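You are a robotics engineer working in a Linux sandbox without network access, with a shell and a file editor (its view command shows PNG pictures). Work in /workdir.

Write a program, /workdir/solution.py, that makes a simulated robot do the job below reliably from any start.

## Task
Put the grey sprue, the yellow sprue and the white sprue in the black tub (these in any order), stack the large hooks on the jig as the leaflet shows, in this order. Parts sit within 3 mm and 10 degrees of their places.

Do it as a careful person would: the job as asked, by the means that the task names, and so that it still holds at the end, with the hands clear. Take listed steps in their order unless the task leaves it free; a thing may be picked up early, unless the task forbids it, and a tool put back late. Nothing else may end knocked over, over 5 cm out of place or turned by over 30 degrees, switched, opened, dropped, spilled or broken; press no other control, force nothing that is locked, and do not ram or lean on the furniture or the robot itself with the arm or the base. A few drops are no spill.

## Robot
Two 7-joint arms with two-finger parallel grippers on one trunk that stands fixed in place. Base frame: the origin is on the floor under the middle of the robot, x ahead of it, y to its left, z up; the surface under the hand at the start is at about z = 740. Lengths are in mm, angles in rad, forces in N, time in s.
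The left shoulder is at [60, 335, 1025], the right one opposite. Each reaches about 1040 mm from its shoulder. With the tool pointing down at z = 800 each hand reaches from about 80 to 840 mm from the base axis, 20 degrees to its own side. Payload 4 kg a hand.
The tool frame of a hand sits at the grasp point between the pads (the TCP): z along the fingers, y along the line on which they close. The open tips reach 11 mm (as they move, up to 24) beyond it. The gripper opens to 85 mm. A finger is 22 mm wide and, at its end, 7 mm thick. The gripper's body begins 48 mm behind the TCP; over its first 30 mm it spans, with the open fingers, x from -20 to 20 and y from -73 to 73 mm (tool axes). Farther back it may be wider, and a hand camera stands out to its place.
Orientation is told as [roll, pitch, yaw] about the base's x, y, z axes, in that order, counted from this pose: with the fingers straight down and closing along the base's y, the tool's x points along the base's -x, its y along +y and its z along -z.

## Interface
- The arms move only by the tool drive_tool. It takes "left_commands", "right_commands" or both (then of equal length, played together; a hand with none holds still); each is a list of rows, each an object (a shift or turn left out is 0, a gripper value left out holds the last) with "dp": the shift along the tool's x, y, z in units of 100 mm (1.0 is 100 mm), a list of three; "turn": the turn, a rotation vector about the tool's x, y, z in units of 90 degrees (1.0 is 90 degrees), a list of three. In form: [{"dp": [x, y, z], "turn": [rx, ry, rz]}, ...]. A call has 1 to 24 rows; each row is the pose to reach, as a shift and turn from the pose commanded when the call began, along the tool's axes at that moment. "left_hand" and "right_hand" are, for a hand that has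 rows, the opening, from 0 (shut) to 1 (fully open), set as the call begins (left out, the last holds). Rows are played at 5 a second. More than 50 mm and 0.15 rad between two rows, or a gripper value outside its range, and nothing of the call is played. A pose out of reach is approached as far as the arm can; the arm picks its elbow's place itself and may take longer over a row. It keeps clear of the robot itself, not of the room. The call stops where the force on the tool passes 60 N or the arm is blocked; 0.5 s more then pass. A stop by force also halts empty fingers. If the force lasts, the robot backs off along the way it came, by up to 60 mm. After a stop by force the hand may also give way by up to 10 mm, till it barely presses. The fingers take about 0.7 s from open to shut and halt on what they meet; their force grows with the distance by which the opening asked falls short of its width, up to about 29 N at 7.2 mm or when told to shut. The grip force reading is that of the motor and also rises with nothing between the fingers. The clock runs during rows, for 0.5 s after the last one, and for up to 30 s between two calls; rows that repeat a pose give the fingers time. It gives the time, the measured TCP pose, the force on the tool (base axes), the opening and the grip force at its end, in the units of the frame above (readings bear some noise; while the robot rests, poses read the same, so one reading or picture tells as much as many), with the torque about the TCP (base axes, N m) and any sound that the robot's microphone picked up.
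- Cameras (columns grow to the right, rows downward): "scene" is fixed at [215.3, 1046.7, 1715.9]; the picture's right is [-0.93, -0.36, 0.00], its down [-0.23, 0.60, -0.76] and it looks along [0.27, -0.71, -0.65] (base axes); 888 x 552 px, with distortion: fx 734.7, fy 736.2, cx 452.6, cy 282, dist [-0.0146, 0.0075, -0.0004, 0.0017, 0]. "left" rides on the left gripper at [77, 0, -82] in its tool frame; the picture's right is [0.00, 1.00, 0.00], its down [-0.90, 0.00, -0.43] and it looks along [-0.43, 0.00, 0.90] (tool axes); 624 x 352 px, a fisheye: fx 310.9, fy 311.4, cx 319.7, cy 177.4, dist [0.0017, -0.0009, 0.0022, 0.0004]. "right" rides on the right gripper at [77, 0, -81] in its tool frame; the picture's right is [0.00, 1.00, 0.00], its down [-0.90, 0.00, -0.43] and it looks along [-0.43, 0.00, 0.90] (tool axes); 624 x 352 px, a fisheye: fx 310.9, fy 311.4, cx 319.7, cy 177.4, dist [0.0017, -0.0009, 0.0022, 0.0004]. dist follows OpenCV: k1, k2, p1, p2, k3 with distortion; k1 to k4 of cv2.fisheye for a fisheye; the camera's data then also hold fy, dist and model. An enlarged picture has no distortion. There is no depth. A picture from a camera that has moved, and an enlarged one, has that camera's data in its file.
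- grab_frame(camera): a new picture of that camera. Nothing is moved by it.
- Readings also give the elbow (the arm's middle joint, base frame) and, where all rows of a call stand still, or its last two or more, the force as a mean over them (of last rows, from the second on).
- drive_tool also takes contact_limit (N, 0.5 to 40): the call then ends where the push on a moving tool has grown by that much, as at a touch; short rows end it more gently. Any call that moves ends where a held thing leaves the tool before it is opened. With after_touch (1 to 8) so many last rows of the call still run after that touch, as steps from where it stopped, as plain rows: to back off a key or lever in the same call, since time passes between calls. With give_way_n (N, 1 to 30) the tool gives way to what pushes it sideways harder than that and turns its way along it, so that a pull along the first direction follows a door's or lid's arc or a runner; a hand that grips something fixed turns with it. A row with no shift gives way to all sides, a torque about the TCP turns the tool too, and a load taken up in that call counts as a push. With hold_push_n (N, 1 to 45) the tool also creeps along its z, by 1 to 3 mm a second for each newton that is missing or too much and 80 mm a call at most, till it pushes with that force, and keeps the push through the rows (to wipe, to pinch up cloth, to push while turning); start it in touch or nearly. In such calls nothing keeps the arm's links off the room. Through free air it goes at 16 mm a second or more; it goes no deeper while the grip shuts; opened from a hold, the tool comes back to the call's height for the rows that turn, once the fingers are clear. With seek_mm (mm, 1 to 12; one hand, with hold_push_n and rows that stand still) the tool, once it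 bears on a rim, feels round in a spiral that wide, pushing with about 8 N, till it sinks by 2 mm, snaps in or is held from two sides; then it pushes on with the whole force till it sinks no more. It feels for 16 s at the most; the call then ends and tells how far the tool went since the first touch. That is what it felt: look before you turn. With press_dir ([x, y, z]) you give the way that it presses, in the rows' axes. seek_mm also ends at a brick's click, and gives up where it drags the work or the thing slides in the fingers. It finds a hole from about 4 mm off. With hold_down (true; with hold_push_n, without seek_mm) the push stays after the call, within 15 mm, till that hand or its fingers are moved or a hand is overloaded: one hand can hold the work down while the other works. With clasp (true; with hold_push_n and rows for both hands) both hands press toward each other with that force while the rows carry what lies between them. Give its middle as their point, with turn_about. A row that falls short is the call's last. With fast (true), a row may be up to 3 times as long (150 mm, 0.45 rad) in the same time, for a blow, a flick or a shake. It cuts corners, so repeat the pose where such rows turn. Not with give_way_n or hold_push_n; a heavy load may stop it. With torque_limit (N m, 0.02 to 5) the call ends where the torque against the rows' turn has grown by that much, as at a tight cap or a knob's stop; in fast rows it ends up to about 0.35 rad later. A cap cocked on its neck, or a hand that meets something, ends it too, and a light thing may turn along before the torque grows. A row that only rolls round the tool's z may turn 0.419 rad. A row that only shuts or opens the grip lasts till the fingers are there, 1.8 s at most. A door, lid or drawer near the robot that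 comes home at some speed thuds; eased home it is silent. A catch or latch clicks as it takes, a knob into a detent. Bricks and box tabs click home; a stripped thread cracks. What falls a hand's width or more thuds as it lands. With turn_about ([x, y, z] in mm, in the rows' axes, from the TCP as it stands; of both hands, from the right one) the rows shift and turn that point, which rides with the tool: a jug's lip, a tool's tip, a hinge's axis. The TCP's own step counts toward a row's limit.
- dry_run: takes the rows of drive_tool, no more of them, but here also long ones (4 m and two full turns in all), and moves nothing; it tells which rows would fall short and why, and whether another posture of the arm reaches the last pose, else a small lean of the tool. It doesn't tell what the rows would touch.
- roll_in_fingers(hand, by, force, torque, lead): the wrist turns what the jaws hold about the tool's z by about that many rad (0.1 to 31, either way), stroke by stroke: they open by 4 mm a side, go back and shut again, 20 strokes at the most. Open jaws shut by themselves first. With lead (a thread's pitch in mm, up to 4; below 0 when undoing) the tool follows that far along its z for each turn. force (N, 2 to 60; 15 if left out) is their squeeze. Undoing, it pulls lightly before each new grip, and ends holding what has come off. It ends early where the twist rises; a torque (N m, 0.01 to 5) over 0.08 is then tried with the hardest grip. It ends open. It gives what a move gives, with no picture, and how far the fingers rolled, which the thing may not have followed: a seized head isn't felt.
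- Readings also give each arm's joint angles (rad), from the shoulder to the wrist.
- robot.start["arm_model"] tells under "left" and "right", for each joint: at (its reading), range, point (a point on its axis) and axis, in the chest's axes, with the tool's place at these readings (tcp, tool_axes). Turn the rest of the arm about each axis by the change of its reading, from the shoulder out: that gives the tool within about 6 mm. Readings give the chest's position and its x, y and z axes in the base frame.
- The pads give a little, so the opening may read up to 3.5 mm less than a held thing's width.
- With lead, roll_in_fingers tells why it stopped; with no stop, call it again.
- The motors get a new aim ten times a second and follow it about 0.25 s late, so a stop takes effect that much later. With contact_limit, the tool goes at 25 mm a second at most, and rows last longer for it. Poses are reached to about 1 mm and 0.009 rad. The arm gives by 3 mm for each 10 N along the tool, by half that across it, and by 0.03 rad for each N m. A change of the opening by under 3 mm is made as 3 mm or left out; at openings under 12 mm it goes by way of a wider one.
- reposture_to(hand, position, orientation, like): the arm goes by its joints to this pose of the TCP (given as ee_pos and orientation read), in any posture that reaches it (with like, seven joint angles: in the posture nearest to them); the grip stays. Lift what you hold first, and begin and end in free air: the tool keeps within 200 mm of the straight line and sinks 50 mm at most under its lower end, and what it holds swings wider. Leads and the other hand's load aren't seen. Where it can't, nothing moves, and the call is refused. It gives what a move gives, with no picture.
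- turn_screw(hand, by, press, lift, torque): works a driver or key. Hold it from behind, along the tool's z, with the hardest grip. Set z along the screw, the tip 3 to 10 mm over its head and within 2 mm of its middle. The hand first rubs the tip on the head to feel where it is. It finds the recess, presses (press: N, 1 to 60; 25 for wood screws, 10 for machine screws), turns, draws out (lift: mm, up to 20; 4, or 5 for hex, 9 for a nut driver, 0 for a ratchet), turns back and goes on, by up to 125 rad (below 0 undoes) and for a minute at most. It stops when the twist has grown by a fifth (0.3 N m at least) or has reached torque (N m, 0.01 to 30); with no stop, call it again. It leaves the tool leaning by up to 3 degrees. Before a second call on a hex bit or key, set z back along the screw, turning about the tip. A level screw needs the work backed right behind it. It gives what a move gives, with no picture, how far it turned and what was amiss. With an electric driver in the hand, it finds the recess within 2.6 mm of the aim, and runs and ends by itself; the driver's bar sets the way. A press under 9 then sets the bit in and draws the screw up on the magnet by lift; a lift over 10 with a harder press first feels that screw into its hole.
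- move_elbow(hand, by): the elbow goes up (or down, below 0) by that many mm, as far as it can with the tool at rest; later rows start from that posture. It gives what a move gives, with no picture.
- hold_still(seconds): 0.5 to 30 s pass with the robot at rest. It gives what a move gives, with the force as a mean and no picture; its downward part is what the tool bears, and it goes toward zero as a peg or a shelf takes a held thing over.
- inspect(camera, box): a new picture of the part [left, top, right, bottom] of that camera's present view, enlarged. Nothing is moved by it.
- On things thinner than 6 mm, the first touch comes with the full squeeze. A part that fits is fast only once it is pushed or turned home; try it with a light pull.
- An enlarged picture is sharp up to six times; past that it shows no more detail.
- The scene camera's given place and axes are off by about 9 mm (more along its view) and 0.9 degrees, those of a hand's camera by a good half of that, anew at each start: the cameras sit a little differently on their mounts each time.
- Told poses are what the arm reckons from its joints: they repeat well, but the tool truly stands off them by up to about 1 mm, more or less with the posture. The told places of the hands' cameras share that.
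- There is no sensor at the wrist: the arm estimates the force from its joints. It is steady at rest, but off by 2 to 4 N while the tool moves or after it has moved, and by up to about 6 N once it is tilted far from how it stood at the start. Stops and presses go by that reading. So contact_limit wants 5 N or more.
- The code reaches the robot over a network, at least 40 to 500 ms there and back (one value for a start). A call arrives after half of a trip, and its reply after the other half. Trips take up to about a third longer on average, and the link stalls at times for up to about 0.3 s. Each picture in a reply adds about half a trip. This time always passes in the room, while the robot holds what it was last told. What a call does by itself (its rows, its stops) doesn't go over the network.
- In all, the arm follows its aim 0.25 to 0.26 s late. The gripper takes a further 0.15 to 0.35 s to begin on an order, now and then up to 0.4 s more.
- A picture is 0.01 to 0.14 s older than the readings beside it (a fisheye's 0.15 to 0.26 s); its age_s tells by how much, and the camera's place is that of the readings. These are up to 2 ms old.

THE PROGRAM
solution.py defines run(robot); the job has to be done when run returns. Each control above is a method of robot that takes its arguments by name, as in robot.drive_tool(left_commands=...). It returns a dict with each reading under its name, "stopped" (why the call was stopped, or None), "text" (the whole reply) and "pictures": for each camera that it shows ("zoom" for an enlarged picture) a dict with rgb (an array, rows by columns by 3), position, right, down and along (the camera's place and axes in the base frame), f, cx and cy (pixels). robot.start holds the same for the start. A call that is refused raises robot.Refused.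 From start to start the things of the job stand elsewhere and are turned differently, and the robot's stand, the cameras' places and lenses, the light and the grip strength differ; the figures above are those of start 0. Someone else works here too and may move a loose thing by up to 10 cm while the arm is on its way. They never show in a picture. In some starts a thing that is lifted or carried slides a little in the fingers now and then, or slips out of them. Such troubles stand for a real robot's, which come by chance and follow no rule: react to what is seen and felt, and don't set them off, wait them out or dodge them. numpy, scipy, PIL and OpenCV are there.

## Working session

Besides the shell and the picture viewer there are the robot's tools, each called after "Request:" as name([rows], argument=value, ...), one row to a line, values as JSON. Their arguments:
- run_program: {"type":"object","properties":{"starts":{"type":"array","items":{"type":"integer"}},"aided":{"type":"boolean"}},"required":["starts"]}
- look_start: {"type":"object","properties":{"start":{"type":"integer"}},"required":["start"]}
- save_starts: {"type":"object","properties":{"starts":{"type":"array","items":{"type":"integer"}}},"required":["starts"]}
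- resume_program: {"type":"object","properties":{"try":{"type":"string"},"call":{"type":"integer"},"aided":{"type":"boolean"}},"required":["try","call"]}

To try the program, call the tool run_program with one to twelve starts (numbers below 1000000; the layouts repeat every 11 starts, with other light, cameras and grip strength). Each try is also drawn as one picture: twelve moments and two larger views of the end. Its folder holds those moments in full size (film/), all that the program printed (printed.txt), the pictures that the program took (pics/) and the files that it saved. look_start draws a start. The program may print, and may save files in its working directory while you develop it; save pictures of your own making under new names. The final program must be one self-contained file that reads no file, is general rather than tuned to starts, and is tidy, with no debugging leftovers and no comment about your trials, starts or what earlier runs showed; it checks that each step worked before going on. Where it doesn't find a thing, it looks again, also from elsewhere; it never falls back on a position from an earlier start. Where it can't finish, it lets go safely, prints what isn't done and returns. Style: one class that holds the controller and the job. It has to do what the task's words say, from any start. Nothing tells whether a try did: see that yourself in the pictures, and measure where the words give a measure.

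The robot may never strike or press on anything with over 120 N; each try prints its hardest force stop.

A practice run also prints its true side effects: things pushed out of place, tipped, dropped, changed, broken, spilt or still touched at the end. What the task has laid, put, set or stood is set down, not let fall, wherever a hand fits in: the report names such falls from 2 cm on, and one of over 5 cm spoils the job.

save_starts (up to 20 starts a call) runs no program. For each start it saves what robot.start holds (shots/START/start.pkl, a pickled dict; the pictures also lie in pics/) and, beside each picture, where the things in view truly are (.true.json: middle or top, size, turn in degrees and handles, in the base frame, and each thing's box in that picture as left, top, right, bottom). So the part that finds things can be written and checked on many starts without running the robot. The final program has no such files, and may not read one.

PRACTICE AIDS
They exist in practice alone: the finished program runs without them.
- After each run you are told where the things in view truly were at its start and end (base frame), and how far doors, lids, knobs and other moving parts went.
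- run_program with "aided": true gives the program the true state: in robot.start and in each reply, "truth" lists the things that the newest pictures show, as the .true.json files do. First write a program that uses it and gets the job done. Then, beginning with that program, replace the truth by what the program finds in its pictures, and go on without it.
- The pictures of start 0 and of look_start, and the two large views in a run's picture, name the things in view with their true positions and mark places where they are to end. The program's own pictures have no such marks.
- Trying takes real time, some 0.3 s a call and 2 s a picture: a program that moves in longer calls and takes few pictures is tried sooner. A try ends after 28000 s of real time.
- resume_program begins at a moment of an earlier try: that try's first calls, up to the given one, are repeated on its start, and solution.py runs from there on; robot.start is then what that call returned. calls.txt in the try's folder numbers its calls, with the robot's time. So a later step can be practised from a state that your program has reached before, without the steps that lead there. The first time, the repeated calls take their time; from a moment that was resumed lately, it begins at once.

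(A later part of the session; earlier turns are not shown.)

```bash
cd /workdir && cat src/c_vision.py
```

```text
    # ------------------------------------------------------------------ pictures

    @staticmethod
    def told_camera(picture):
        u, _, v = np.linalg.svd(np.array([picture[k] for k in ("right", "down", "along")]).T)
        return pose(picture["position"], u @ v)

    def camera(self, view):
        return view.told @ self.mount_error.get(view.hand, np.eye(4))

    def project(self, view, points, camera=None):
        local = into_frame(self.camera(view) if camera is None else camera, points)
        return view.centre + view.f * local[..., :2] / np.maximum(local[..., 2:], 1.0)

    def look(self, hand, points=None, margin=12):
        """An enlarged picture that holds the points, or else a wide one."""
        lens = self.lens[hand]
        centre, size = np.array([lens["cx"], lens["cy"]]), np.array(lens["rgb"].shape[1::-1])
        if points is None:
            low, high = centre - lens["f"] * np.array([0.76, 0.4]), centre + lens["f"] * np.array([0.76, 0.3])
        else:
            camera = self.tool(hand) @ self.camera_on_tool[hand] @ self.mount_error.get(hand, np.eye(4))
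            local = into_frame(camera, points)
            angle = np.arctan2(np.linalg.norm(local[:, :2], axis=1), local[:, 2])
            pixels = centre + lens["f"] * np.minimum(angle, 0.8)[:, None] * unit(local[:, :2])
            low, high = pixels.min(0) - margin, pixels.max(0) + margin
        low = np.clip(low, 0, size - 60)
        high = np.clip(high, low + 40, size)
        reply = self.robot.inspect(camera=hand, box=[int(v) for v in (*low, *high)])
        return self.make_view(hand, reply["pictures"]["zoom"], self.opening(hand))

    def make_view(self, hand, picture, opening):
        """A picture with its colour channels and a mask of what the hand leaves free."""
        rgb = cv2.GaussianBlur(picture["rgb"].astype(np.float32), (0, 0), 0.6)
        red, green, blue = cv2.split(rgb)
        channels = {"dark": -np.log(red + 60), "light": np.log(green + 60),
                    "yellow": 1.5 * (green - blue) / (red + 60),
                    "not red": 2.0 * (green - red) / (red + green + 20)}
        view = Record(hand=hand, rgb=rgb, channels=channels, told=self.told_camera(picture),
                      f=picture["f"], centre=np.array([picture["cx"], picture["cy"]]) - 0.5,
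                      free=np.ones(rgb.shape[:2], np.uint8))
        tool = view.told @ np.linalg.inv(self.camera_on_tool[hand])
        slack = 1.0 if hand in self.mount_error else 5.0
        return self.without(view, [into_base(tool, corners(np.subtract(low, slack), np.add(high, slack)))
                                   for low, high in hand_boxes(opening)[:7]])

    def without(self, view, bodies):
        """The view with these convex bodies, each given by its corners, masked out."""
        free = view.free.copy()
        for body in bodies:
            depth = into_frame(self.camera(view), body)[:, 2] - 15
            cuts = [body[a] + (body[b] - body[a]) * depth[a] / (depth[a] - depth[b])
                    for a in np.flatnonzero(depth > 0) for b in np.flatnonzero(depth <= 0)]
            if (depth > 0).any():
                pixels = np.clip(self.project(view, [*body[depth > 0], *cuts]), -30000, 30000)
                cv2.fillConvexPoly(free, cv2.convexHull(np.int32(pixels.round())), 0)
        return Record(**{**vars(view), "free": free})

    @staticmethod
    def body(kind, frame, slack=0.0):
        """Corners of a part, grown by some slack."""
        if kind == "sprue":
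            spokes = np.vstack([np.eye(3), -np.eye(3)])[:, None] * (SPRUE.radii[:, None] + slack)
            return into_base(frame, (SPRUE.points + spokes).reshape(-1, 3))
        shape = SHAPES[kind]
        outline = shape.loops[0] + slack * np.sign(shape.loops[0])
        return into_base(frame, [(x, y, z * (shape.height / 2 + slack)) for x, y in outline for z in (-1, 1)])

    def sample(self, view, image, points):
        """Values of an image of this view at points of the room; zero outside it."""
        pixels = np.clip(self.project(view, points), -9, 9999).astype(np.float32)
        flat = pixels.reshape(-1, pixels.shape[-2], 2)
        values = cv2.remap(image, flat[..., 0], flat[..., 1], cv2.INTER_LINEAR)
        return values.reshape(pixels.shape[:-1] + image.shape[2:])

    def plan_view(self, view, z, cell, area=WORK_AREA):
        """The picture as a map of the plane at height z: colours, mask and each cell's place."""
        x, y = np.meshgrid(*(np.arange(a, b, cell) for a, b in np.transpose(area)))
        grid = np.dstack([x, y, np.full_like(x, z)])
        local = into_frame(self.camera(view), grid)
        steep = np.linalg.norm(local, axis=-1) < 2.2 * (self.camera(view)[2, 3] - z)
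        seen = (self.sample(view, view.free, grid) > 0) & steep
        crop = ndimage.find_objects(seen.astype(int))[0] if seen.any() else np.s_[:2, :2]
        blur = 0.35 * cell * view.f / np.linalg.norm(local[crop], axis=-1).mean()
        rgb = self.sample(view, cv2.GaussianBlur(view.rgb, (0, 0), max(blur, 0.3)), grid[crop])
        return rgb, seen[crop], grid[crop]

    # ------------------------------------------------------------------ finding flat parts

    @staticmethod
    def table_colour(rgb, seen):
        reddish = seen & (rgb[..., 0] > 1.25 * rgb[..., 1]) & (rgb[..., 1] < 1.4 * rgb[..., 2])
        return np.median(rgb[reddish], axis=0) if reddish.sum() > 30 else np.array([130.0, 75.0, 72.0])

    def evidence(self, kind, rgb, seen, cell):
        """For each cell of a map, from -1 to 1: does it have the looks of this kind of part?"""
        red, green, blue = cv2.split(rgb)
        table = self.table_colour(rgb, seen)
        yellow = (np.minimum(red, green) - blue) / (green + blue + 10)
        if kind == "hook":
            around = cv2.morphologyEx(np.where(seen, red, red[seen].max()), cv2.MORPH_CLOSE, disc(14 / cell))
            score = (0.55 - red / (around + 1)) / 0.12
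        elif kind == "jig":
            score = (yellow - 0.2) / 0.08
        elif kind == "tub":
            redness = (red - green) / (red + green + 10) / ((table[0] - table[1]) / (table[0] + table[1]))
            score = np.minimum((0.5 - redness) / 0.2, (1.05 - green / table[0]) / 0.2)
        else:
            pale = np.minimum((green / table[1] - 1.5) / 0.2, (0.2 - yellow) / 0.05)
            pale = np.minimum(pale, (green / (red + 1) - 0.8) / 0.05)
            score = cv2.morphologyEx(pale, cv2.MORPH_CLOSE, disc(14 / cell))
        return (np.clip(score, -1, 1) * seen).astype(np.float32)

    def match(self, view, kind, z, turns, area, least):
        """Rough poses of a part, from sliding its outline over a map; the best first, with scores."""
        shape = SHAPES[kind]
        rgb, seen, grid = self.plan_view(view, z, shape.cell, area)
        if seen.sum() < 100:
            return []
        evidence = self.evidence(kind, rgb, seen, shape.cell)
        ray = grid[seen].mean(0) - self.camera(view)[:3, 3]
        half, guesses = int(1.2 * shape.radius / shape.cell) + 5, []
        for rotation in turns:
            outline = shape.loops[0] @ rotation[:, :2].T
            outline = (outline[:, :2] - outline[:, 2:] * ray[:2] / ray[2]) / shape.cell + half
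            inside = cv2.fillPoly(np.zeros((2 * half + 1,) * 2, np.uint8), [np.int32(outline * 16)], 1, shift=4)
            if inside.sum() < 0.35 * cv2.contourArea(np.float32(shape.loops[0])) / shape.cell ** 2:
                continue
            band = cv2.dilate(inside, disc(4)) - cv2.dilate(inside, disc(1))
            template = (inside / inside.sum() - band / band.sum()) / 2
            score = cv2.filter2D(evidence, -1, template, borderType=cv2.BORDER_CONSTANT)
            peaks = (score >= least) & (score == cv2.dilate(score, np.ones((half, half), np.uint8)))
            guesses += [(value, pose(place, rotation)) for value, place in zip(score[peaks], grid[peaks])]
        return sorted(guesses, key=lambda guess: -guess[0])

    def silhouette(self, view, shape, frame):
        """Points on a part's silhouette, their outward normals in the picture, and pixels per mm."""
        eye = into_frame(frame, self.camera(view)[:3, 3])
        along = np.cross((0, 0, 1), shape.normals)
        facing = ((eye - shape.points) * shape.normals).sum(1) > 0
        points = shape.points - shape.bevel * shape.normals
        points[:, 2] = np.where(facing, -1, 1) * np.sign(eye[2]) * (shape.height / 2 - shape.bevel)
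        outward = unit(np.cross(along, eye - points)) * np.sign(eye[2])
        points = into_base(frame, points + shape.bevel * outward)
        pixels = self.project(view, points)
        tangents = self.project(view, points + along @ frame[:3, :3].T) - pixels
        steps = self.project(view, points + outward @ frame[:3, :3].T) - pixels
        normals = unit(tangents[:, ::-1] * (1, -1))
        scales = (normals * steps).sum(1)
        return points, normals * np.sign(scales)[:, None], np.abs(scales), facing

    @staticmethod
    def edge_offsets(view, channel, pixels, normals, reach):
        """How far along each normal the part's edge lies, whether it is in view and whether it shows."""
        steps = np.arange(-reach - 2, reach + 2.01, 0.5)
        lines = (pixels[:, None] + steps[None, :, None] * normals[:, None]).astype(np.float32)
        profiles = cv2.remap(view.channels[channel], lines[..., 0], lines[..., 1], cv2.INTER_LINEAR,
                             borderMode=cv2.BORDER_REPLICATE)
        free = cv2.remap(view.free, lines[..., 0], lines[..., 1], cv2.INTER_NEAREST).all(1)
        slopes = -2 * ndimage.gaussian_filter1d(profiles, 1.5, axis=1, order=1)
        peak = np.argmax((slopes * (1 - 0.3 * (steps / reach) ** 2))[:, 4:-4], axis=1) + 4
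        before, at, after = (slopes[np.arange(len(peak)), peak + k] for k in (-1, 0, 1))
        nudge = np.clip(0.5 * (before - after) / np.minimum(before - 2 * at + after, -1e-9), -1, 1)
        return steps[peak] + 0.5 * nudge, free, free & (at > 0.035)

    def edges(self, view, shape, frame, reach, top_only):
        """For each point of a part's outline: how its image moves with the pose, and the edge near it."""
        points, normals, scales, facing = self.silhouette(view, shape, frame)
        window = float(np.clip(reach * np.median(scales), 2.5, 60))
        pixels = self.project(view, points)
        offsets, free, found = self.edge_offsets(view, shape.channel, pixels, normals, window)
        slope = np.stack([((self.project(view, points + 0.1 * axis) - pixels) * normals).sum(1) / 0.1
                          for axis in np.eye(3)], axis=1)
        jacobian = np.column_stack([slope, np.cross(points - frame[:3, 3], slope), np.ones(len(slope))])
        used = ~(facing & top_only)
        return jacobian, offsets, free & used, found & used, scales, np.full(len(points), max(0.5, window / 5))

    def fit(self, views, kind, guess, reach=5.0, lift=1.0, lean=0.004, spread=20.0, top_only=False):
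        """Draw a part's silhouette onto the edges in one or more pictures.

        `reach` is how far the edges may lie from the guess; `lift`, `lean` and `spread` tell how
        unsure its height, tilt and place are. The result's `match` is the share of the visible
        outline that was found and `shown` the share of the whole.
        """
        frame, swell = guess.copy(), 0.0
        prior = np.diag(1 / np.array([spread, spread, lift, lean, lean, 1, 0.6 if kind == "hook" else 0.1])) ** 2
        for share in (1, 1, 0.7, 0.5, 0.35, 0.2, 0.15, 0.15):
            rows = [self.edges(view, SHAPES[kind], frame, share * reach, top_only) for view in views]
            jacobian, offsets, free, found, scales, noise = map(np.concatenate, zip(*rows))
            drift = np.r_[frame[:3, 3] - guess[:3, 3], turn_of(frame @ np.linalg.inv(guess)), swell]
            step = np.zeros(7)
            for softness in (3, 1.5, 1):
                misses = offsets - swell - jacobian @ step
                weights = found / (1 + (misses / (softness * noise)) ** 2) / (2 * noise) ** 2
                step = np.linalg.solve(jacobian.T @ (jacobian * weights[:, None]) + prior,
                                       jacobian.T @ (weights * (offsets - swell)) - prior @ drift)
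            frame = pose(frame[:3, 3] + step[:3], turned(step[3:6]) @ frame[:3, :3])
            swell += step[6]
        tolerance = (0.25 if kind == "hook" else 0.7) + 0.3 * (len(views) > 1)
        good = found & (np.abs(misses) < np.maximum(1.0, tolerance * scales))
        return Record(kind=kind, frame=frame, match=good.sum() / max(free.sum(), 1), shown=good.mean(),
                      sharpness=np.median(scales))

    def find(self, view, kind, area=WORK_AREA):
        """All parts of a kind that lie about level in a view."""
        hook = kind == "hook"
        z = RAIL.top if hook else TABLE + SHAPES[kind].height / 2
        view, found, tried = self.without(view, [self.leaflet.corners] if self.leaflet else []), [], []
        for _, guess in self.match(view, kind, z, HOOK_LEVEL if hook else HALF_TURNS, area, 0.45):
            near = SHAPES[kind].radius
            if any(apart(guess, p.frame) < near for p in found) or sum(apart(guess, t) < near for t in tried) > 1:
                continue
            tried.append(guess)
            if hook:
                part = self.fit([view], kind, guess, 4.0, lift=8.0, lean=0.08)
            else:
                part = self.fit([view], kind, guess, 10.0, lift=1.0 if view.hand in self.mount_error else 5.0)
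            if part.shown > (0.75 if hook else 0.55) and abs(part.frame[2, 3] - z) < 30:
                found.append(part)
        return found

    def shows_face(self, view, frame):
        """Whether a hook with this pose would be in view, and not edge-on."""
        slant = unit(into_frame(frame, self.camera(view)[:3, 3]))[2]
        return abs(slant) > 0.3 and self.sample(view, view.free, self.body("hook", frame)).mean() > 0.2

    def find_fallen_hook(self, views, area):
        """A hook that is not yet known and may lie anyhow: tilted, overturned or partly hidden."""
        known = [self.body(kind, part.frame, 2) for kind in ("hook", "tub") for part in self.things[kind]]
        known += self.stack_bodies() + ([self.leaflet.corners] if self.leaflet else [])
        views = [self.without(view, known) for view in views]
        guesses = [(score, guess, view) for view in views
                   for score, guess in self.match(view, "hook", RAIL.top + 8, HOOK_ANYHOW, area, 0.25)[:20]]
        options = []
        for _, guess, view in sorted(guesses, key=lambda entry: -entry[0])[:40]:
            frame = self.fit([view], "hook", guess, 4.0, lift=12.0, lean=0.3).frame
            witnesses = [v for v in views if self.shows_face(v, frame)]
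            if witnesses:
                frame = self.fit(witnesses, "hook", frame, 6.0, lift=12.0, lean=0.2).frame
                part = self.fit(witnesses, "hook", frame, 2.0, lift=3.0, lean=0.1)
                resting = TABLE - 3 < self.body("hook", part.frame)[:, 2].min() < SAFE - 15
                if resting and all(self.shows_face(v, part.frame) for v in witnesses):
                    options.append(part)
        best = max(options, key=lambda part: part.shown * part.match, default=None)
        self.note("fallen", len(guesses), best and (best.frame[:3, 3].round(1), np.degrees(np.arccos(best.frame[2, 2])).round(), best.shown.round(2), best.match.round(2)))
        return best if best and best.match > 0.6 and best.shown > 0.25 else None

    # ------------------------------------------------------------------ reading the jig

    def seat(self, station, layer, jig=None):
        """Where a hook belongs on the jig."""
        height = PLATE[2] / 2 + (layer + 0.5) * HOOK_THICKNESS
        return (self.things["jig"][0].frame if jig is None else jig) @ level(*STATIONS[station], height)

    def stack_bodies(self, slack=1.5):
        return [np.vstack([self.body("hook", self.seat(station, layer), slack) for layer in (0, count - 1)])
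                for station, count in enumerate(self.stacked) if count]

    def stack_height(self, views, plates, station):
        """Height of a stack in hooks, from where slanting views show its far edges; None if they do not."""
        shape, options = SHAPES["hook"], []
        hull = cv2.convexHull(np.float32(HOOK_OUTLINE))
        outer = np.array([abs(cv2.pointPolygonTest(hull, tuple(point[:2]), True)) < 0.7 for point in shape.points])
        prior = np.diag(1 / np.array([1.5, 1.5, 5.0, 0.03])) ** 2
        for layer in range(STACK):
            rows = [self.edges(view, shape, self.seat(station, layer, plate), 5.0, True)
                    for view, plate in zip(views, plates)]
            jacobian, offsets, free, found, scales, _ = map(np.concatenate, zip(*rows))
            used = np.tile(outer, len(views))
            slopes, offsets = (jacobian / scales[:, None])[found & used][:, [0, 1, 2, 5]], (offsets / scales)[found & used]
            shift = np.zeros(4)
            for softness in (2.0, 1.0, 0.6, 0.4, 0.4):
                weights = 1 / (1 + ((offsets - slopes @ shift) / softness) ** 2)
                shift = np.linalg.solve(slopes.T @ (slopes * weights[:, None]) + prior, slopes.T @ (weights * offsets))
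            share = (np.abs(offsets - slopes @ shift) < 0.6).sum() / max((free & used).sum(), 40)
            options.append((share, layer + 1.2 + shift[2] / HOOK_THICKNESS))
        share, height = max(options)
        self.note("stack", station, round(share, 2), round(height, 2))
        return 0.0 if share < 0.25 else height if share > 0.5 else None

    def blade_contrast(self, view, jig):
        """How clearly blades and pins show where they would stand on a jig with this pose."""
        total = []
        for station in STATIONS:
            seat = jig @ level(*station, PLATE[2] / 2)
            blade = [(x, y, z) for x, y, z in corners((-1, -1, 0), (1, 1, 18)) * (*BLADE.half, 1)]
            blade += [(-5, 0, BLADE.height), (5, 0, BLADE.height)]
            ring = np.exp(2j * np.pi * np.arange(16) / 16) * PIN.half[0]
            pin = [(c.real, c.imag, z) for c in ring for z in (0, 22)] + [(0, 0, PIN.height)]
            for post, at in ((blade, BLADE.at), (pin, PIN.at)):
                pixels = self.project(view, into_base(seat, np.add(post, (*at, 0))))
                inside = np.zeros_like(view.free)
                cv2.fillConvexPoly(inside, cv2.convexHull(np.int32(np.clip(pixels, -999, 9999).round())), 1)
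                rim = cv2.morphologyEx(inside, cv2.MORPH_GRADIENT, disc(1)) & view.free
                total.append(rim)
        light = view.channels["light"]
        slope = np.hypot(cv2.Sobel(light, -1, 1, 0), cv2.Sobel(light, -1, 0, 1))
        yellow = cv2.erode(np.uint8(view.channels["yellow"] > 0.15), disc(2))
        rims = np.any(total, axis=0) & (yellow > 0)
        return float(np.minimum(slope[rims], 0.3).mean()) if rims.sum() > 20 else 0.0

    def orient_jig(self, views, jig):
        """The plate looks the same from both ends: turn its frame to match blades and pins."""
        options = (jig, jig @ level(0, 0, 0, np.pi))
        votes = np.array([[self.blade_contrast(view, option) for option in options] for view in views])
        return options[int(np.argmax(votes[votes.min(1) > 0].sum(0)))]

    def find_leaflet(self, views):
        """The leaflet on its stand, as an obstacle that leans back from its straight foot."""
        cell = 4.0
        shape = tuple(np.ceil(np.ptp(WORK_AREA, axis=0) / cell).astype(int)[::-1])
        votes = np.zeros(shape)
        for view in views:
            known = [self.body(kind, part.frame, 8) for kind in ("board", "jig") for part in self.things[kind]]
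            rgb, seen, grid = self.plan_view(self.without(view, known), TABLE, cell)
            row, column = ((grid[0, 0, :2] - WORK_AREA[0]) / cell).round().astype(int)[::-1]
            table = self.table_colour(rgb, seen)
            paper = rgb[..., 1] > np.maximum(1.35 * table[1], 0.72 * rgb[..., 0])
            paper = cv2.morphologyEx(np.uint8(paper & seen), cv2.MORPH_CLOSE, disc(2))
            votes[row:row + seen.shape[0], column:column + seen.shape[1]] += seen * (2.0 * paper - 1)
        labels, count = ndimage.label(cv2.morphologyEx(np.uint8(votes > 0), cv2.MORPH_OPEN, disc(4)))
        blobs = [np.argwhere(labels == k + 1)[:, ::-1] * cell + WORK_AREA[0] for k in range(count)]
        feet = []
        for blob in (b for b in blobs if len(b) * cell ** 2 > 15000):
            for angle in np.radians(np.arange(-45, 46)):
                local = blob @ turned((0, 0, angle))[:2, :2]
                front = local[:, 0].min()
                foot = local[local[:, 0] < front + 20, 1]
                frame = level(0, 0, TABLE, angle) @ level(front, (foot.min() + foot.max()) / 2, 0)
                if np.ptp(foot) > 250:
                    feet.append((len(foot), frame, np.ptp(foot) / 2 + 10))
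        if not feet:
            return None
        _, frame, half = max(feet, key=lambda foot: foot[0])
        return solid(into_base(frame, [(x, y, z) for x, z in LEAFLET_SECTION for y in (-half, half)]))

    # ------------------------------------------------------------------ finding sprues

    def uncluttered(self, view):
        """The view without what could pass for a wire: known parts, rail sides, posts and tub walls."""
        bodies = self.posts() + self.tub_walls() + ([self.leaflet.corners] if self.leaflet else [])
        bodies += [block(board.frame, 0, side * RAIL.offset + edge * RAIL.half[1], RAIL.half[0], 1, RAIL.top,
                         TABLE + BOARD[2]) for board in self.things["board"] for side in (-1, 1) for edge in (-1, 1)]
        view = self.without(view, bodies)
        for kind, points, radius in (("hook", SHAPES["hook"].points, 3.0), ("sprue", SPRUE.points, 4.5)):
            for part in self.things[kind]:
                depth = into_frame(self.camera(view), part.frame[:3, 3])[2]
                for pixel in self.project(view, into_base(part.frame, points)) if depth > 60 else []:
                    cv2.circle(view.free, np.int32(pixel).tolist(), int(radius * view.f / depth) + 1, 0, -1)
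        return view

    def wire_view(self, view, spot, reach):
        """A view cut down to a spot, with maps of how like a wire of each direction and gauge each pixel is."""
        scale = WIRE_SCALE * np.linalg.norm(self.camera(view)[:3, 3] - spot) / view.f
        size = int(3 * WIRE_SCALE * reach)
        warp = np.column_stack([scale * np.eye(2), size / 2 - scale * self.project(view, spot)])
        rgb = cv2.warpAffine(cv2.GaussianBlur(view.rgb, (0, 0), 0.4 / scale), warp, (size, size))
        free = cv2.erode(cv2.warpAffine(view.free, warp, (size, size), flags=cv2.INTER_NEAREST), disc(2))
        red, green, blue = cv2.split(np.log(rgb + 15))
        colour = cv2.merge([(red + green + blue) / 3, 1.5 * (red - green), 0.7 * (green - blue)])
        y, x = np.mgrid[-9:10, -9:10] / WIRE_SCALE

        def strip(angle, offset, breadth=0.5):
            along, across = x * np.cos(angle) + y * np.sin(angle), y * np.cos(angle) - x * np.sin(angle)
            kernel = np.exp(-((along / 1.5) ** 2 + ((across - offset) / breadth) ** 2) / 2)
            return cv2.filter2D(colour, -1, kernel / kernel.sum())

        def unlike(a, b):
            return np.sqrt(cv2.transform((a - b) ** 2, np.ones((1, 3))))

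        def likeness(angle, radius):
            middle, beside = strip(angle, 0, radius / 2), [strip(angle, side * (radius + 1)) for side in (-1, 1)]
            edges = [np.maximum(unlike(ground, middle), unlike(ground, strip(angle, side * (radius - 0.6))))
                     for side, ground in zip((-1, 1), beside)]
            contrast = np.maximum(np.minimum(*edges) - 0.5 * unlike(*beside), 0)
            return (contrast ** 2 / (contrast ** 2 + 0.04 ** 2) - WIRE_DOUBT) * free

        maps = [[likeness(np.pi * k / WIRE_WAYS, radius) for radius in SPRUE.gauges] for k in range(WIRE_WAYS)]
        return Record(hand=view.hand, told=view.told, f=view.f * scale, centre=warp @ np.r_[view.centre, 1],
                      free=free, maps=np.array(maps + maps[:1]))

    def wire_ways(self, view, frames, spot):
        """For each point of a sprue with these poses: the direction of its wire in the view, and its length."""
        image = SPRUE.along @ np.swapaxes(frames[..., :3, :3], -1, -2)
        image = image @ (self.project(view, spot + np.eye(3)) - self.project(view, spot)) / WIRE_SCALE
        ways = np.arctan2(image[..., 1], image[..., 0]) * WIRE_WAYS / np.pi % WIRE_WAYS
        return ways, np.minimum(1, np.linalg.norm(image, axis=-1) + 0.1) / len(SPRUE.points)

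    def wire_support(self, views, frame):
        """How much the views speak for a sprue with this pose, and how many times over they show it."""
        support = shown = 0.0
        for view in views:
            ways, lengths = self.wire_ways(view, frame, frame[:3, 3])
            column, row = self.project(view, into_base(frame, SPRUE.points)).T
            support += lengths @ ndimage.map_coordinates(view.maps, [ways, SPRUE.gauge, row, column], order=1)
            shown += lengths @ ndimage.map_coordinates(view.free, [row, column], order=0)
        return support, shown

    def guess_sprues(self, views, spot, reach):
        """For each way in which a sprue can rest, its likeliest place round a spot; the best first."""
        cell, rim = 2.0, 14
        steps = np.arange(-int(reach / cell) - rim, int(reach / cell) + rim + 1) * cell
        z, x, y = np.meshgrid(np.arange(TABLE + 1, TABLE + 44, cell), spot[0] + steps, spot[1] + steps, indexing="ij")
        grid, count = np.stack([x, y, z], -1), len(steps) - 2 * rim
        floors = np.array([0, 2, 7])                # table, board or tub, rail or jig
        totals = np.zeros((len(SPRUE_RESTS), len(floors), count, count), np.float32)
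        for view in views:
            pixels = np.clip(self.project(view, grid), -9, 9999).astype(np.float32).reshape(-1, len(steps), 2)
            volumes = [[cv2.remap(cv2.dilate(image, disc(1)), pixels, None, cv2.INTER_LINEAR).reshape(z.shape)
                        for image in images] for images in view.maps]
            for total, rest, ways, lengths in zip(totals, SPRUE_RESTS, *self.wire_ways(view, SPRUE_RESTS, spot)):
                cells = np.round((into_base(rest, SPRUE.points) - (0, 0, 1)) / cell).astype(int) + (rim, rim, 0)
                for (i, j, k), way, gauge, length in zip(cells, ways, SPRUE.gauge, np.float32(lengths)):
                    total += length * volumes[round(way)][gauge][floors + k, i:i + count, j:j + count]
        guesses = []
        for total, rest in zip(totals, SPRUE_RESTS):
            k, i, j = np.unravel_index(total.argmax(), total.shape)
            guesses.append((total.max(), shifted(rest, *grid[floors[k], i + rim, j + rim] - (0, 0, 1))))
        return [frame for total, frame in sorted(guesses, key=lambda guess: -guess[0]) if total > 0.1]

    def find_sprue(self, views, spot, reach):
        """The clearest sprue round a spot that is not yet known, however it lies."""
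        spot = np.r_[spot[:2], TABLE + 10]
        patch = spot + reach * np.array([(x, y, 0) for x in (-1, -0.5, 0, 0.5, 1) for y in (-1, -0.5, 0, 0.5, 1)])
        views = [view for view in views if self.sample(view, view.free, patch).mean() > 0.1
                 and unit(self.camera(view)[:3, 3] - spot)[2] > 0.55]
        views = [self.wire_view(self.uncluttered(view), spot, reach + 25) for view in views]
        area = (int(40 * WIRE_SCALE),) * 2
        if all(cv2.blur(np.float32(view.maps.max((0, 1)) > 0.3), area).max() < 0.05 for view in views):
            return None
        best = Record(support=0.2, match=0.0)
        for guess in self.guess_sprues(views, spot, reach)[:5]:
            def moved(values):
                return pose(guess[:3, 3] + values[:3], turned(values[3:] / 15) @ guess[:3, :3])

            def misfit(values):
                sunk = max(0.0, TABLE - 1 - self.body("sprue", moved(values))[:, 2].min())
                return 0.02 * sunk + 0.0006 * values @ values - self.wire_support(views, moved(values))[0]

            options = {"initial_simplex": np.vstack([np.zeros(6), 1.5 * np.eye(6)]), "xatol": 0.15, "fatol": 0.005}
            frame = moved(optimize.minimize(misfit, np.zeros(6), method="Nelder-Mead", options=options).x)
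            support, shown = self.wire_support(views, frame)
            if support > best.support:
                best = Record(kind="sprue", frame=frame, support=support, match=support / shown + WIRE_DOUBT)
        self.note("sprue seen", len(views), round(best.support, 2), round(best.match, 2), best.match and (best.frame[:3, 3].round(), np.degrees(np.arccos(best.frame[2, 2])).round()))
        return best if best.match > 0.52 else None
```

```bash
cd /workdir && cat src/d_survey.py src/e_plan.py
```

```text
    # ------------------------------------------------------------------ surveying the table

    def overview(self, hand, x, y, turn):
        """A wide picture of the table round a point on the hand's own side."""
        far = x > 700
        twists = (180, 140, 220) if far else (90, 270, 180)
        leans = (-30, -15) if far else (0, -15, -30)
        target = np.array([x, SIDE[hand] * y, TABLE])
        seen = self.face(hand, target, 340 if far else 400, np.roll(twists, -turn), leans)
        return [self.look(hand)] if seen else []

    def survey(self):
        """Look over the whole table, each time from somewhere else, and list what lies on it."""
        turn, views = self.surveys, []
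        self.surveys += 1
        for x, places in ((600, (420, 150)), (800, (30, 330))):
            for hand in sorted(SIDE, key=lambda hand: hand in self.parked):
                for y in places:
                    views += self.overview(hand, x - 40 * (turn % 3), y, turn)
            if not turn and x < 700:
                self.take_stock(views, ("jig", "board", "hook"))
                self.leaflet = self.find_leaflet(views)
                for hand in sorted(SIDE, key=lambda hand: hand in self.parked):
                    self.calibrate(hand)
        self.things["hook"], self.things["sprue"] = [], []
        self.leaflet = self.find_leaflet(views) or self.leaflet
        self.take_stock(views)
        return views

    def take_stock(self, views, kinds=("jig", "tub", "board", "hook", "sprue"), area=WORK_AREA):
        """List what the views show, and forget what has gone from a place that they show."""
        for kind in kinds:
            known = self.things[kind]
            parts = [part for view in views for part in
                     (self.find_sprues(view, area) if kind == "sprue" else self.find(view, kind, area))]
            parts.sort(key=lambda part: -part.shown ** 4 * part.sharpness)
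            if kind in ("jig", "tub"):
                if kind == "jig" and parts and known and parts[0].frame[:3, 0] @ known[0].frame[:3, 0] < 0:
                    parts[0].frame = parts[0].frame @ level(0, 0, 0, np.pi)
                self.things[kind] = (parts + known)[:1]
                continue
            parts += [part for part in known if kind == "board" or not self.in_sight(views, part, area)]
            self.things[kind] = []
            for part in parts:
                spacing = 150 if kind == "board" else 30
                if not self.seated(part) and all(apart(part.frame, p.frame) > spacing for p in self.things[kind]):
                    self.things[kind].append(part)
        self.note("stock", {k: len(v) for k, v in self.things.items()})

    def in_sight(self, views, part, area):
        body = self.body(part.kind, part.frame, 6)
        inside = ((body[:, :2] > area[0]) & (body[:, :2] < area[1])).all()
        return inside and any(self.sample(view, view.free, body).all() for view in views)

    def seated(self, part):
        seats = [self.seat(station, 0) for station in range(len(STATIONS)) if self.jig_known and part.kind == "hook"]
        return any(apart(part.frame, seat) < 6 and difference(part.frame, seat)[1] < 0.2 for seat in seats)

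    def missing_hooks(self):
        held = bool(self.load and self.load.part.kind == "hook")
        return STACK * len(STATIONS) - sum(self.stacked) - len(self.things["hook"]) - held

    def gather_fallen(self, views, area=WORK_AREA):
        """Add the hooks that only a thorough search makes out, and fly higher while one stands up."""
        for _ in range(self.missing_hooks() if self.jig_known else 0):
            hook = self.find_fallen_hook(views, area)
            if hook is None:
                break
            self.things["hook"].append(hook)
        self.ceiling = max([SAFE] + [self.body("hook", h.frame)[:, 2].max() + 8 for h in self.things["hook"]])

    def from_two_sides(self, hand, target, distance, twists, leans, points=None):
        """Pictures of a point at two twists (degrees), or near them; the nearer twist first."""
        now = np.degrees(self.twist(hand, self.aim[hand]))
        return [self.look(hand, points) for twist in sorted(twists, key=lambda twist: abs(twist - now))
                if self.face(hand, target, distance, (twist, twist - 25, twist + 25), leans)]

    def look_round(self, hand, point):
        """Take stock of the table near a point."""
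        self.rounds += 1
        turn = 20 * (self.rounds % 3 - 1)
        views = self.from_two_sides(hand, np.r_[point[:2], TABLE], 270, (110 + turn, 250 + turn), (-8, -20, -30))
        self.take_stock(views)
        return views

    def inspect_jig(self, hand):
        """Measure the jig, count its stacks and list any hook that lies loose on it or by it."""
        for _ in range(3):
            jig = self.things["jig"][0]
            views = self.from_two_sides(hand, jig.frame[:3, 3], 210, (75, 285), (10, 0),
                                        self.body("jig", jig.frame, 35))
            seen = self.fit(views, "jig", jig.frame) if len(views) == 2 else Record(match=0)
            if seen.match > 0.6 and seen.shown > 0.4:
                break
            self.note("JIG NOT SEEN")
            self.look_round(hand, jig.frame[:3, 3])
        else:
            raise RuntimeError("the jig cannot be made out")
        jig.frame = seen.frame if self.jig_known else self.orient_jig(views, seen.frame)
        self.jig_known = True
        self.stacked = [self.count_stack(views, station) for station in range(len(STATIONS))]
        area = jig.frame[:2, 3] + np.array([[-150], [150]])
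        self.things["hook"] = [hook for hook in self.things["hook"] if not self.on_jig(hook)]
        self.take_stock(views, ("hook",), area)
        self.gather_fallen(views, area)

    def on_jig(self, part):
        offset = into_frame(self.things["jig"][0].frame, part.frame[:3, 3])
        return (np.abs(offset[:2]) < np.array(PLATE[:2]) / 2 + 20).all()

    def inspect_tub(self, hand):
        """Count the sprues in the tub."""
        tub = self.things["tub"][0]
        if self.face(hand, tub.frame[:3, 3], 220, (180, 150, 210), (-24, -32)):
            view = self.look(hand, self.body("tub", tub.frame, 20))
            self.take_stock([view], ("tub",))
            self.in_tub = self.count_sprues(view, self.things["tub"][0].frame)
            self.note("in tub", self.in_tub)

    def calibrate(self, hand):
        """Work out how the hand's camera truly sits, from hooks seen at several turns and leans."""
        if not self.things["hook"]:
            raise RuntimeError("no hooks are to be seen")
        home = level(520, SIDE[hand] * 250, TABLE)
        target = min(self.things["hook"], key=lambda hook: apart(hook.frame, home)).frame[:3, 3]
        views, sightings, hooks = [], [], []
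        for distance, twist, leans in ((260, 70, (0, -15)), (170, 130, (12, 0, -15)), (260, 190, (-30,)),
                                       (170, 240, (-30, -15)), (220, 290, (8, -8, -20))):
            if not self.face(hand, target, distance, (twist, twist + 20, twist - 20), leans):
                continue
            view = self.look(hand, target + corners((-70, -70, 0), (70, 70, 0)))
            views.append(view)
            for part in self.find(view, "hook", target[:2] + np.array([[-170], [170]])):
                if part.shown > 0.85 and part.frame[2, 2] > 0.99:
                    index = next((k for k, h in enumerate(hooks) if apart(h, part.frame) < 25), len(hooks))
                    hooks += [part.frame] * (index == len(hooks))
                    sightings.append((len(views) - 1, index, self.project(view, into_base(part.frame, HOOK_MARKS))))
        if len({k for k, _, _ in sightings}) < 3:
            raise RuntimeError(f"the {hand} camera shows too little to be calibrated")

        def misfit(values):
            mount = pose(values[:3], turned(values[3:6] / 100))
            places = values[6:6 + 4 * len(hooks)].reshape(-1, 4)
            slips = values[6 + 4 * len(hooks):].reshape(-1, 3)
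            misses = [(self.project(views[k], into_base(level(*places[index]), HOOK_MARKS),
                                    shifted(views[k].told, *slips[k]) @ mount) - pixels).ravel() / 0.4
                      for k, index, pixels in sightings]
            return np.concatenate([*misses, slips.ravel() / 0.3, values[:3] / 6, values[3:6],
                                   places[:, 2] - RAIL.top - HOOK_THICKNESS / 2])

        guess = np.r_[np.zeros(6), np.ravel([(*h[:3, 3], yaw_of(h)) for h in hooks]), np.zeros(3 * len(views))]
        values = optimize.least_squares(misfit, optimize.least_squares(misfit, guess, loss="soft_l1").x,
                                        loss="cauchy", f_scale=2.0).x
        self.mount_error[hand] = pose(values[:3], turned(values[3:6] / 100))
        self.note("calibrated", hand, np.round(values[:6], 2), len(views), len(sightings), np.round(np.std(misfit(values)), 2), np.round(values[6:6 + 4 * len(hooks)].reshape(-1, 4)[:, 2], 1), np.abs(values[6 + 4 * len(hooks):]).max().round(2))

    # ------------------------------------------------------------------ choosing hand and grip

    def posts(self, slack=0.0):
        foot = TABLE + PLATE[2]
        return [block(jig.frame, *np.add(station, post.at), *np.add(post.half, slack), foot + post.height, foot)
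                for jig in self.things["jig"] for station in STATIONS for post in (BLADE, PIN)]

    def tub_walls(self, slack=0.0):
        x, y = TUB[0] / 2, TUB[1] / 2
        walls = [wall for side in (-1, 1) for wall in ((side * (x - 2), 0, 4, y), (0, side * (y - 2), x, 4))]
        return [block(tub.frame, *np.add(wall, (0, 0, slack, slack)), TABLE + TUB[2], TABLE)
                for tub in self.things["tub"] for wall in walls]

    def obstacles(self, but=None):
        """All that a hand must keep off, a little wider than it is."""
        slack = 2.0
        bodies = [block(np.eye(4), 0, 0, 2000, 2000, TABLE)]
        for kind, size, top in (("board", BOARD, TABLE + BOARD[2]), ("jig", PLATE, TABLE + PLATE[2]),
                                ("tub", TUB, TUB_FLOOR)):
            bodies += [block(part.frame, 0, 0, size[0] / 2 + slack, size[1] / 2 + slack, top)
                       for part in self.things[kind]]
        bodies += [block(board.frame, 0, side * RAIL.offset, *np.add(RAIL.half, slack), RAIL.top)
                   for board in self.things["board"] for side in (-1, 1)]
        bodies += [self.body(kind, part.frame, 1.0) for kind in ("hook", "sprue")
                   for part in self.things[kind] if part is not but]
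        return [solid(body) for body in bodies + self.posts(slack) + self.tub_walls(slack) + self.stack_bodies(0.0)]

    def easiest(self, hand, grip, frames, obstacles):
        """Of these poses of a part, the one at which the hand holds it most easily, and the cost."""
        tools = [frame @ grip.tool for frame in frames]
        costs = [self.strain(hand, tool) if tool[2, 2] < -0.3 else np.inf for tool in tools]
        for k in np.argsort(costs, kind="stable"):
            if costs[k] == np.inf:
                break
            cost = costs[k] + self.strain(hand, self.above(tools[k]))
            points = into_base(tools[k], grip.points)
            points = points[points[:, 2] < self.ceiling] + (0, 0, 1.8 * grip.shallow)
            if cost < np.inf and gap(points, obstacles, 1.0) > 0.3 and self.clears_leaflet(tools[k]):
                return frames[k], cost
        return None, np.inf

    def plan(self, part, starts, goals, grips):
        """The easiest move of one hand that takes a part from one of its starts to one of its goals."""
        obstacles, best = self.obstacles(but=part), Record(cost=np.inf)
        for grip, hand in itertools.product(grips, SIDE):
            cost = grip.cost + 0.3 * (hand in self.parked)
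            if cost < best.cost:
                start, start_cost = self.easiest(hand, grip, starts, obstacles)
                if cost + start_cost < best.cost:
                    goal, goal_cost = self.easiest(hand, grip, goals, obstacles)
                    if cost + start_cost + goal_cost < best.cost:
                        best = Record(part=part, hand=hand, grip=grip, start=start, goal=goal,
                                      cost=cost + start_cost + goal_cost, final=True)
        return best

    def free_places(self, part, on_rails):
        """Places on the rails or the bare table where a part has room, the nearest to both arms first."""
        kinds = [kind for kind in self.things if kind != "board" or not on_rails]
        others = [solid(self.body(kind, p.frame)) for kind in kinds for p in self.things[kind] if p is not part]
        if on_rails:
            places = [into_base(board.frame, (x, side * RAIL.offset, 0))[:2] for board in self.things["board"]
                      for x in range(-90, 91, 30) for side in (-1, 1)]
        else:
            places = [np.array([x, y]) for x in range(370, 701, 30) for y in range(-420, 421, 30)]
        places.sort(key=lambda place: np.linalg.norm(place - (480, 0)))
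        height, chosen = RAIL.top if on_rails else TABLE, []
        for place in places:
            roomy = gap(np.array([[*place, height + 2]]), others, 60.0) > (40 if on_rails else 52)
            if roomy and len(chosen) < 6 and all(np.linalg.norm(place - other) > 55 for other in chosen):
                chosen.append(place)
        return [level(*place, height) for place in chosen]

    def resting_poses(self, part):
        """For each free place in turn, the poses in which a part may wait there for another grip."""
        if part.kind == "sprue":
            places, offset = self.free_places(part, False), np.eye(4)
        else:
            places = self.free_places(part, True) + self.free_places(part, False)
            face = FINGERS_DOWN if part.frame[2, 2] < 0 else np.eye(3)
            offset = pose((0, 0, HOOK_THICKNESS / 2), face) @ level(*np.negative(HOOK_BALANCE), 0)
        return [[place @ level(0, 0, 0, yaw) @ offset for yaw in TURNS] for place in places]

    def plan_relay(self, part, starts, goals, first_grips, second_grips):
        """The first of two moves, for a part that no single grip takes to its goal."""
        best, obstacles = Record(cost=np.inf), self.obstacles(but=part)
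        first_grips = [grip for grip in first_grips
                       if any(self.easiest(hand, grip, starts, obstacles)[1] < np.inf for hand in SIDE)]
        for rests in self.resting_poses(part) if first_grips else []:
            for choice in [rests] if part.kind == "sprue" else [[rest] for rest in rests]:
                first = self.plan(part, starts, choice, first_grips)
                if first.cost < best.cost:
                    first.cost += self.plan(part, choice, goals, second_grips).cost + RELAY_COST
                    first.final = False
                    best = min(best, first, key=lambda move: move.cost)
            if best.cost < np.inf:
                break
        return best

    def tub_places(self):
        spot = into_base(self.things["tub"][0].frame, (*TUB_SPOTS[self.in_tub % len(TUB_SPOTS)], 0))
        return [level(*spot[:2], TUB_FLOOR, yaw) for yaw in TURNS]

    def plan_sprue(self, sprue):
        starts = [sprue.frame @ level(0, 0, 0, yaw) for yaw in (TURNS if sprue.upright else (0, np.pi))]
        grips = sprue_grips(sprue.upright)
        move = self.plan(sprue, starts, self.tub_places(), grips)
        return move if move.cost < np.inf else self.plan_relay(sprue, starts, self.tub_places(), grips, grips)

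    def next_seat(self):
        """The leaflet adds one hook to each station in every step."""
        station = int(np.argmin(self.stacked))
        return station, self.seat(station, self.stacked[station])

    def plan_hook(self, hook, relay):
        """A hook goes to the jig; an overturned one is first stood on edge, so that it topples face up."""
        overturned = hook.frame[2, 2] < 0
        grips = hook_grips(overturned)
        if overturned:
            goals = [place @ level(0, 0, 0, yaw) @ standing for place in self.free_places(hook, False)
                     for yaw in TURNS for standing in HOOK_TOPPLING]
            last_grips = [grip for grip in grips if abs(grip.lean) > 30]
        else:
            goals = [shifted(self.next_seat()[1], z=height) for height in (4.0, 8.0)]
            last_grips = [grip for grip in grips if -30 <= grip.lean <= 12]     # the camera sees the jig well
        move = self.plan(hook, [hook.frame], goals, last_grips)
        move.final = not overturned
        if relay and move.cost > RELAY_COST + 1 + 99 * overturned:
            move = min(move, self.plan_relay(hook, [hook.frame], goals, grips, last_grips), key=lambda m: m.cost)
        return move
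```

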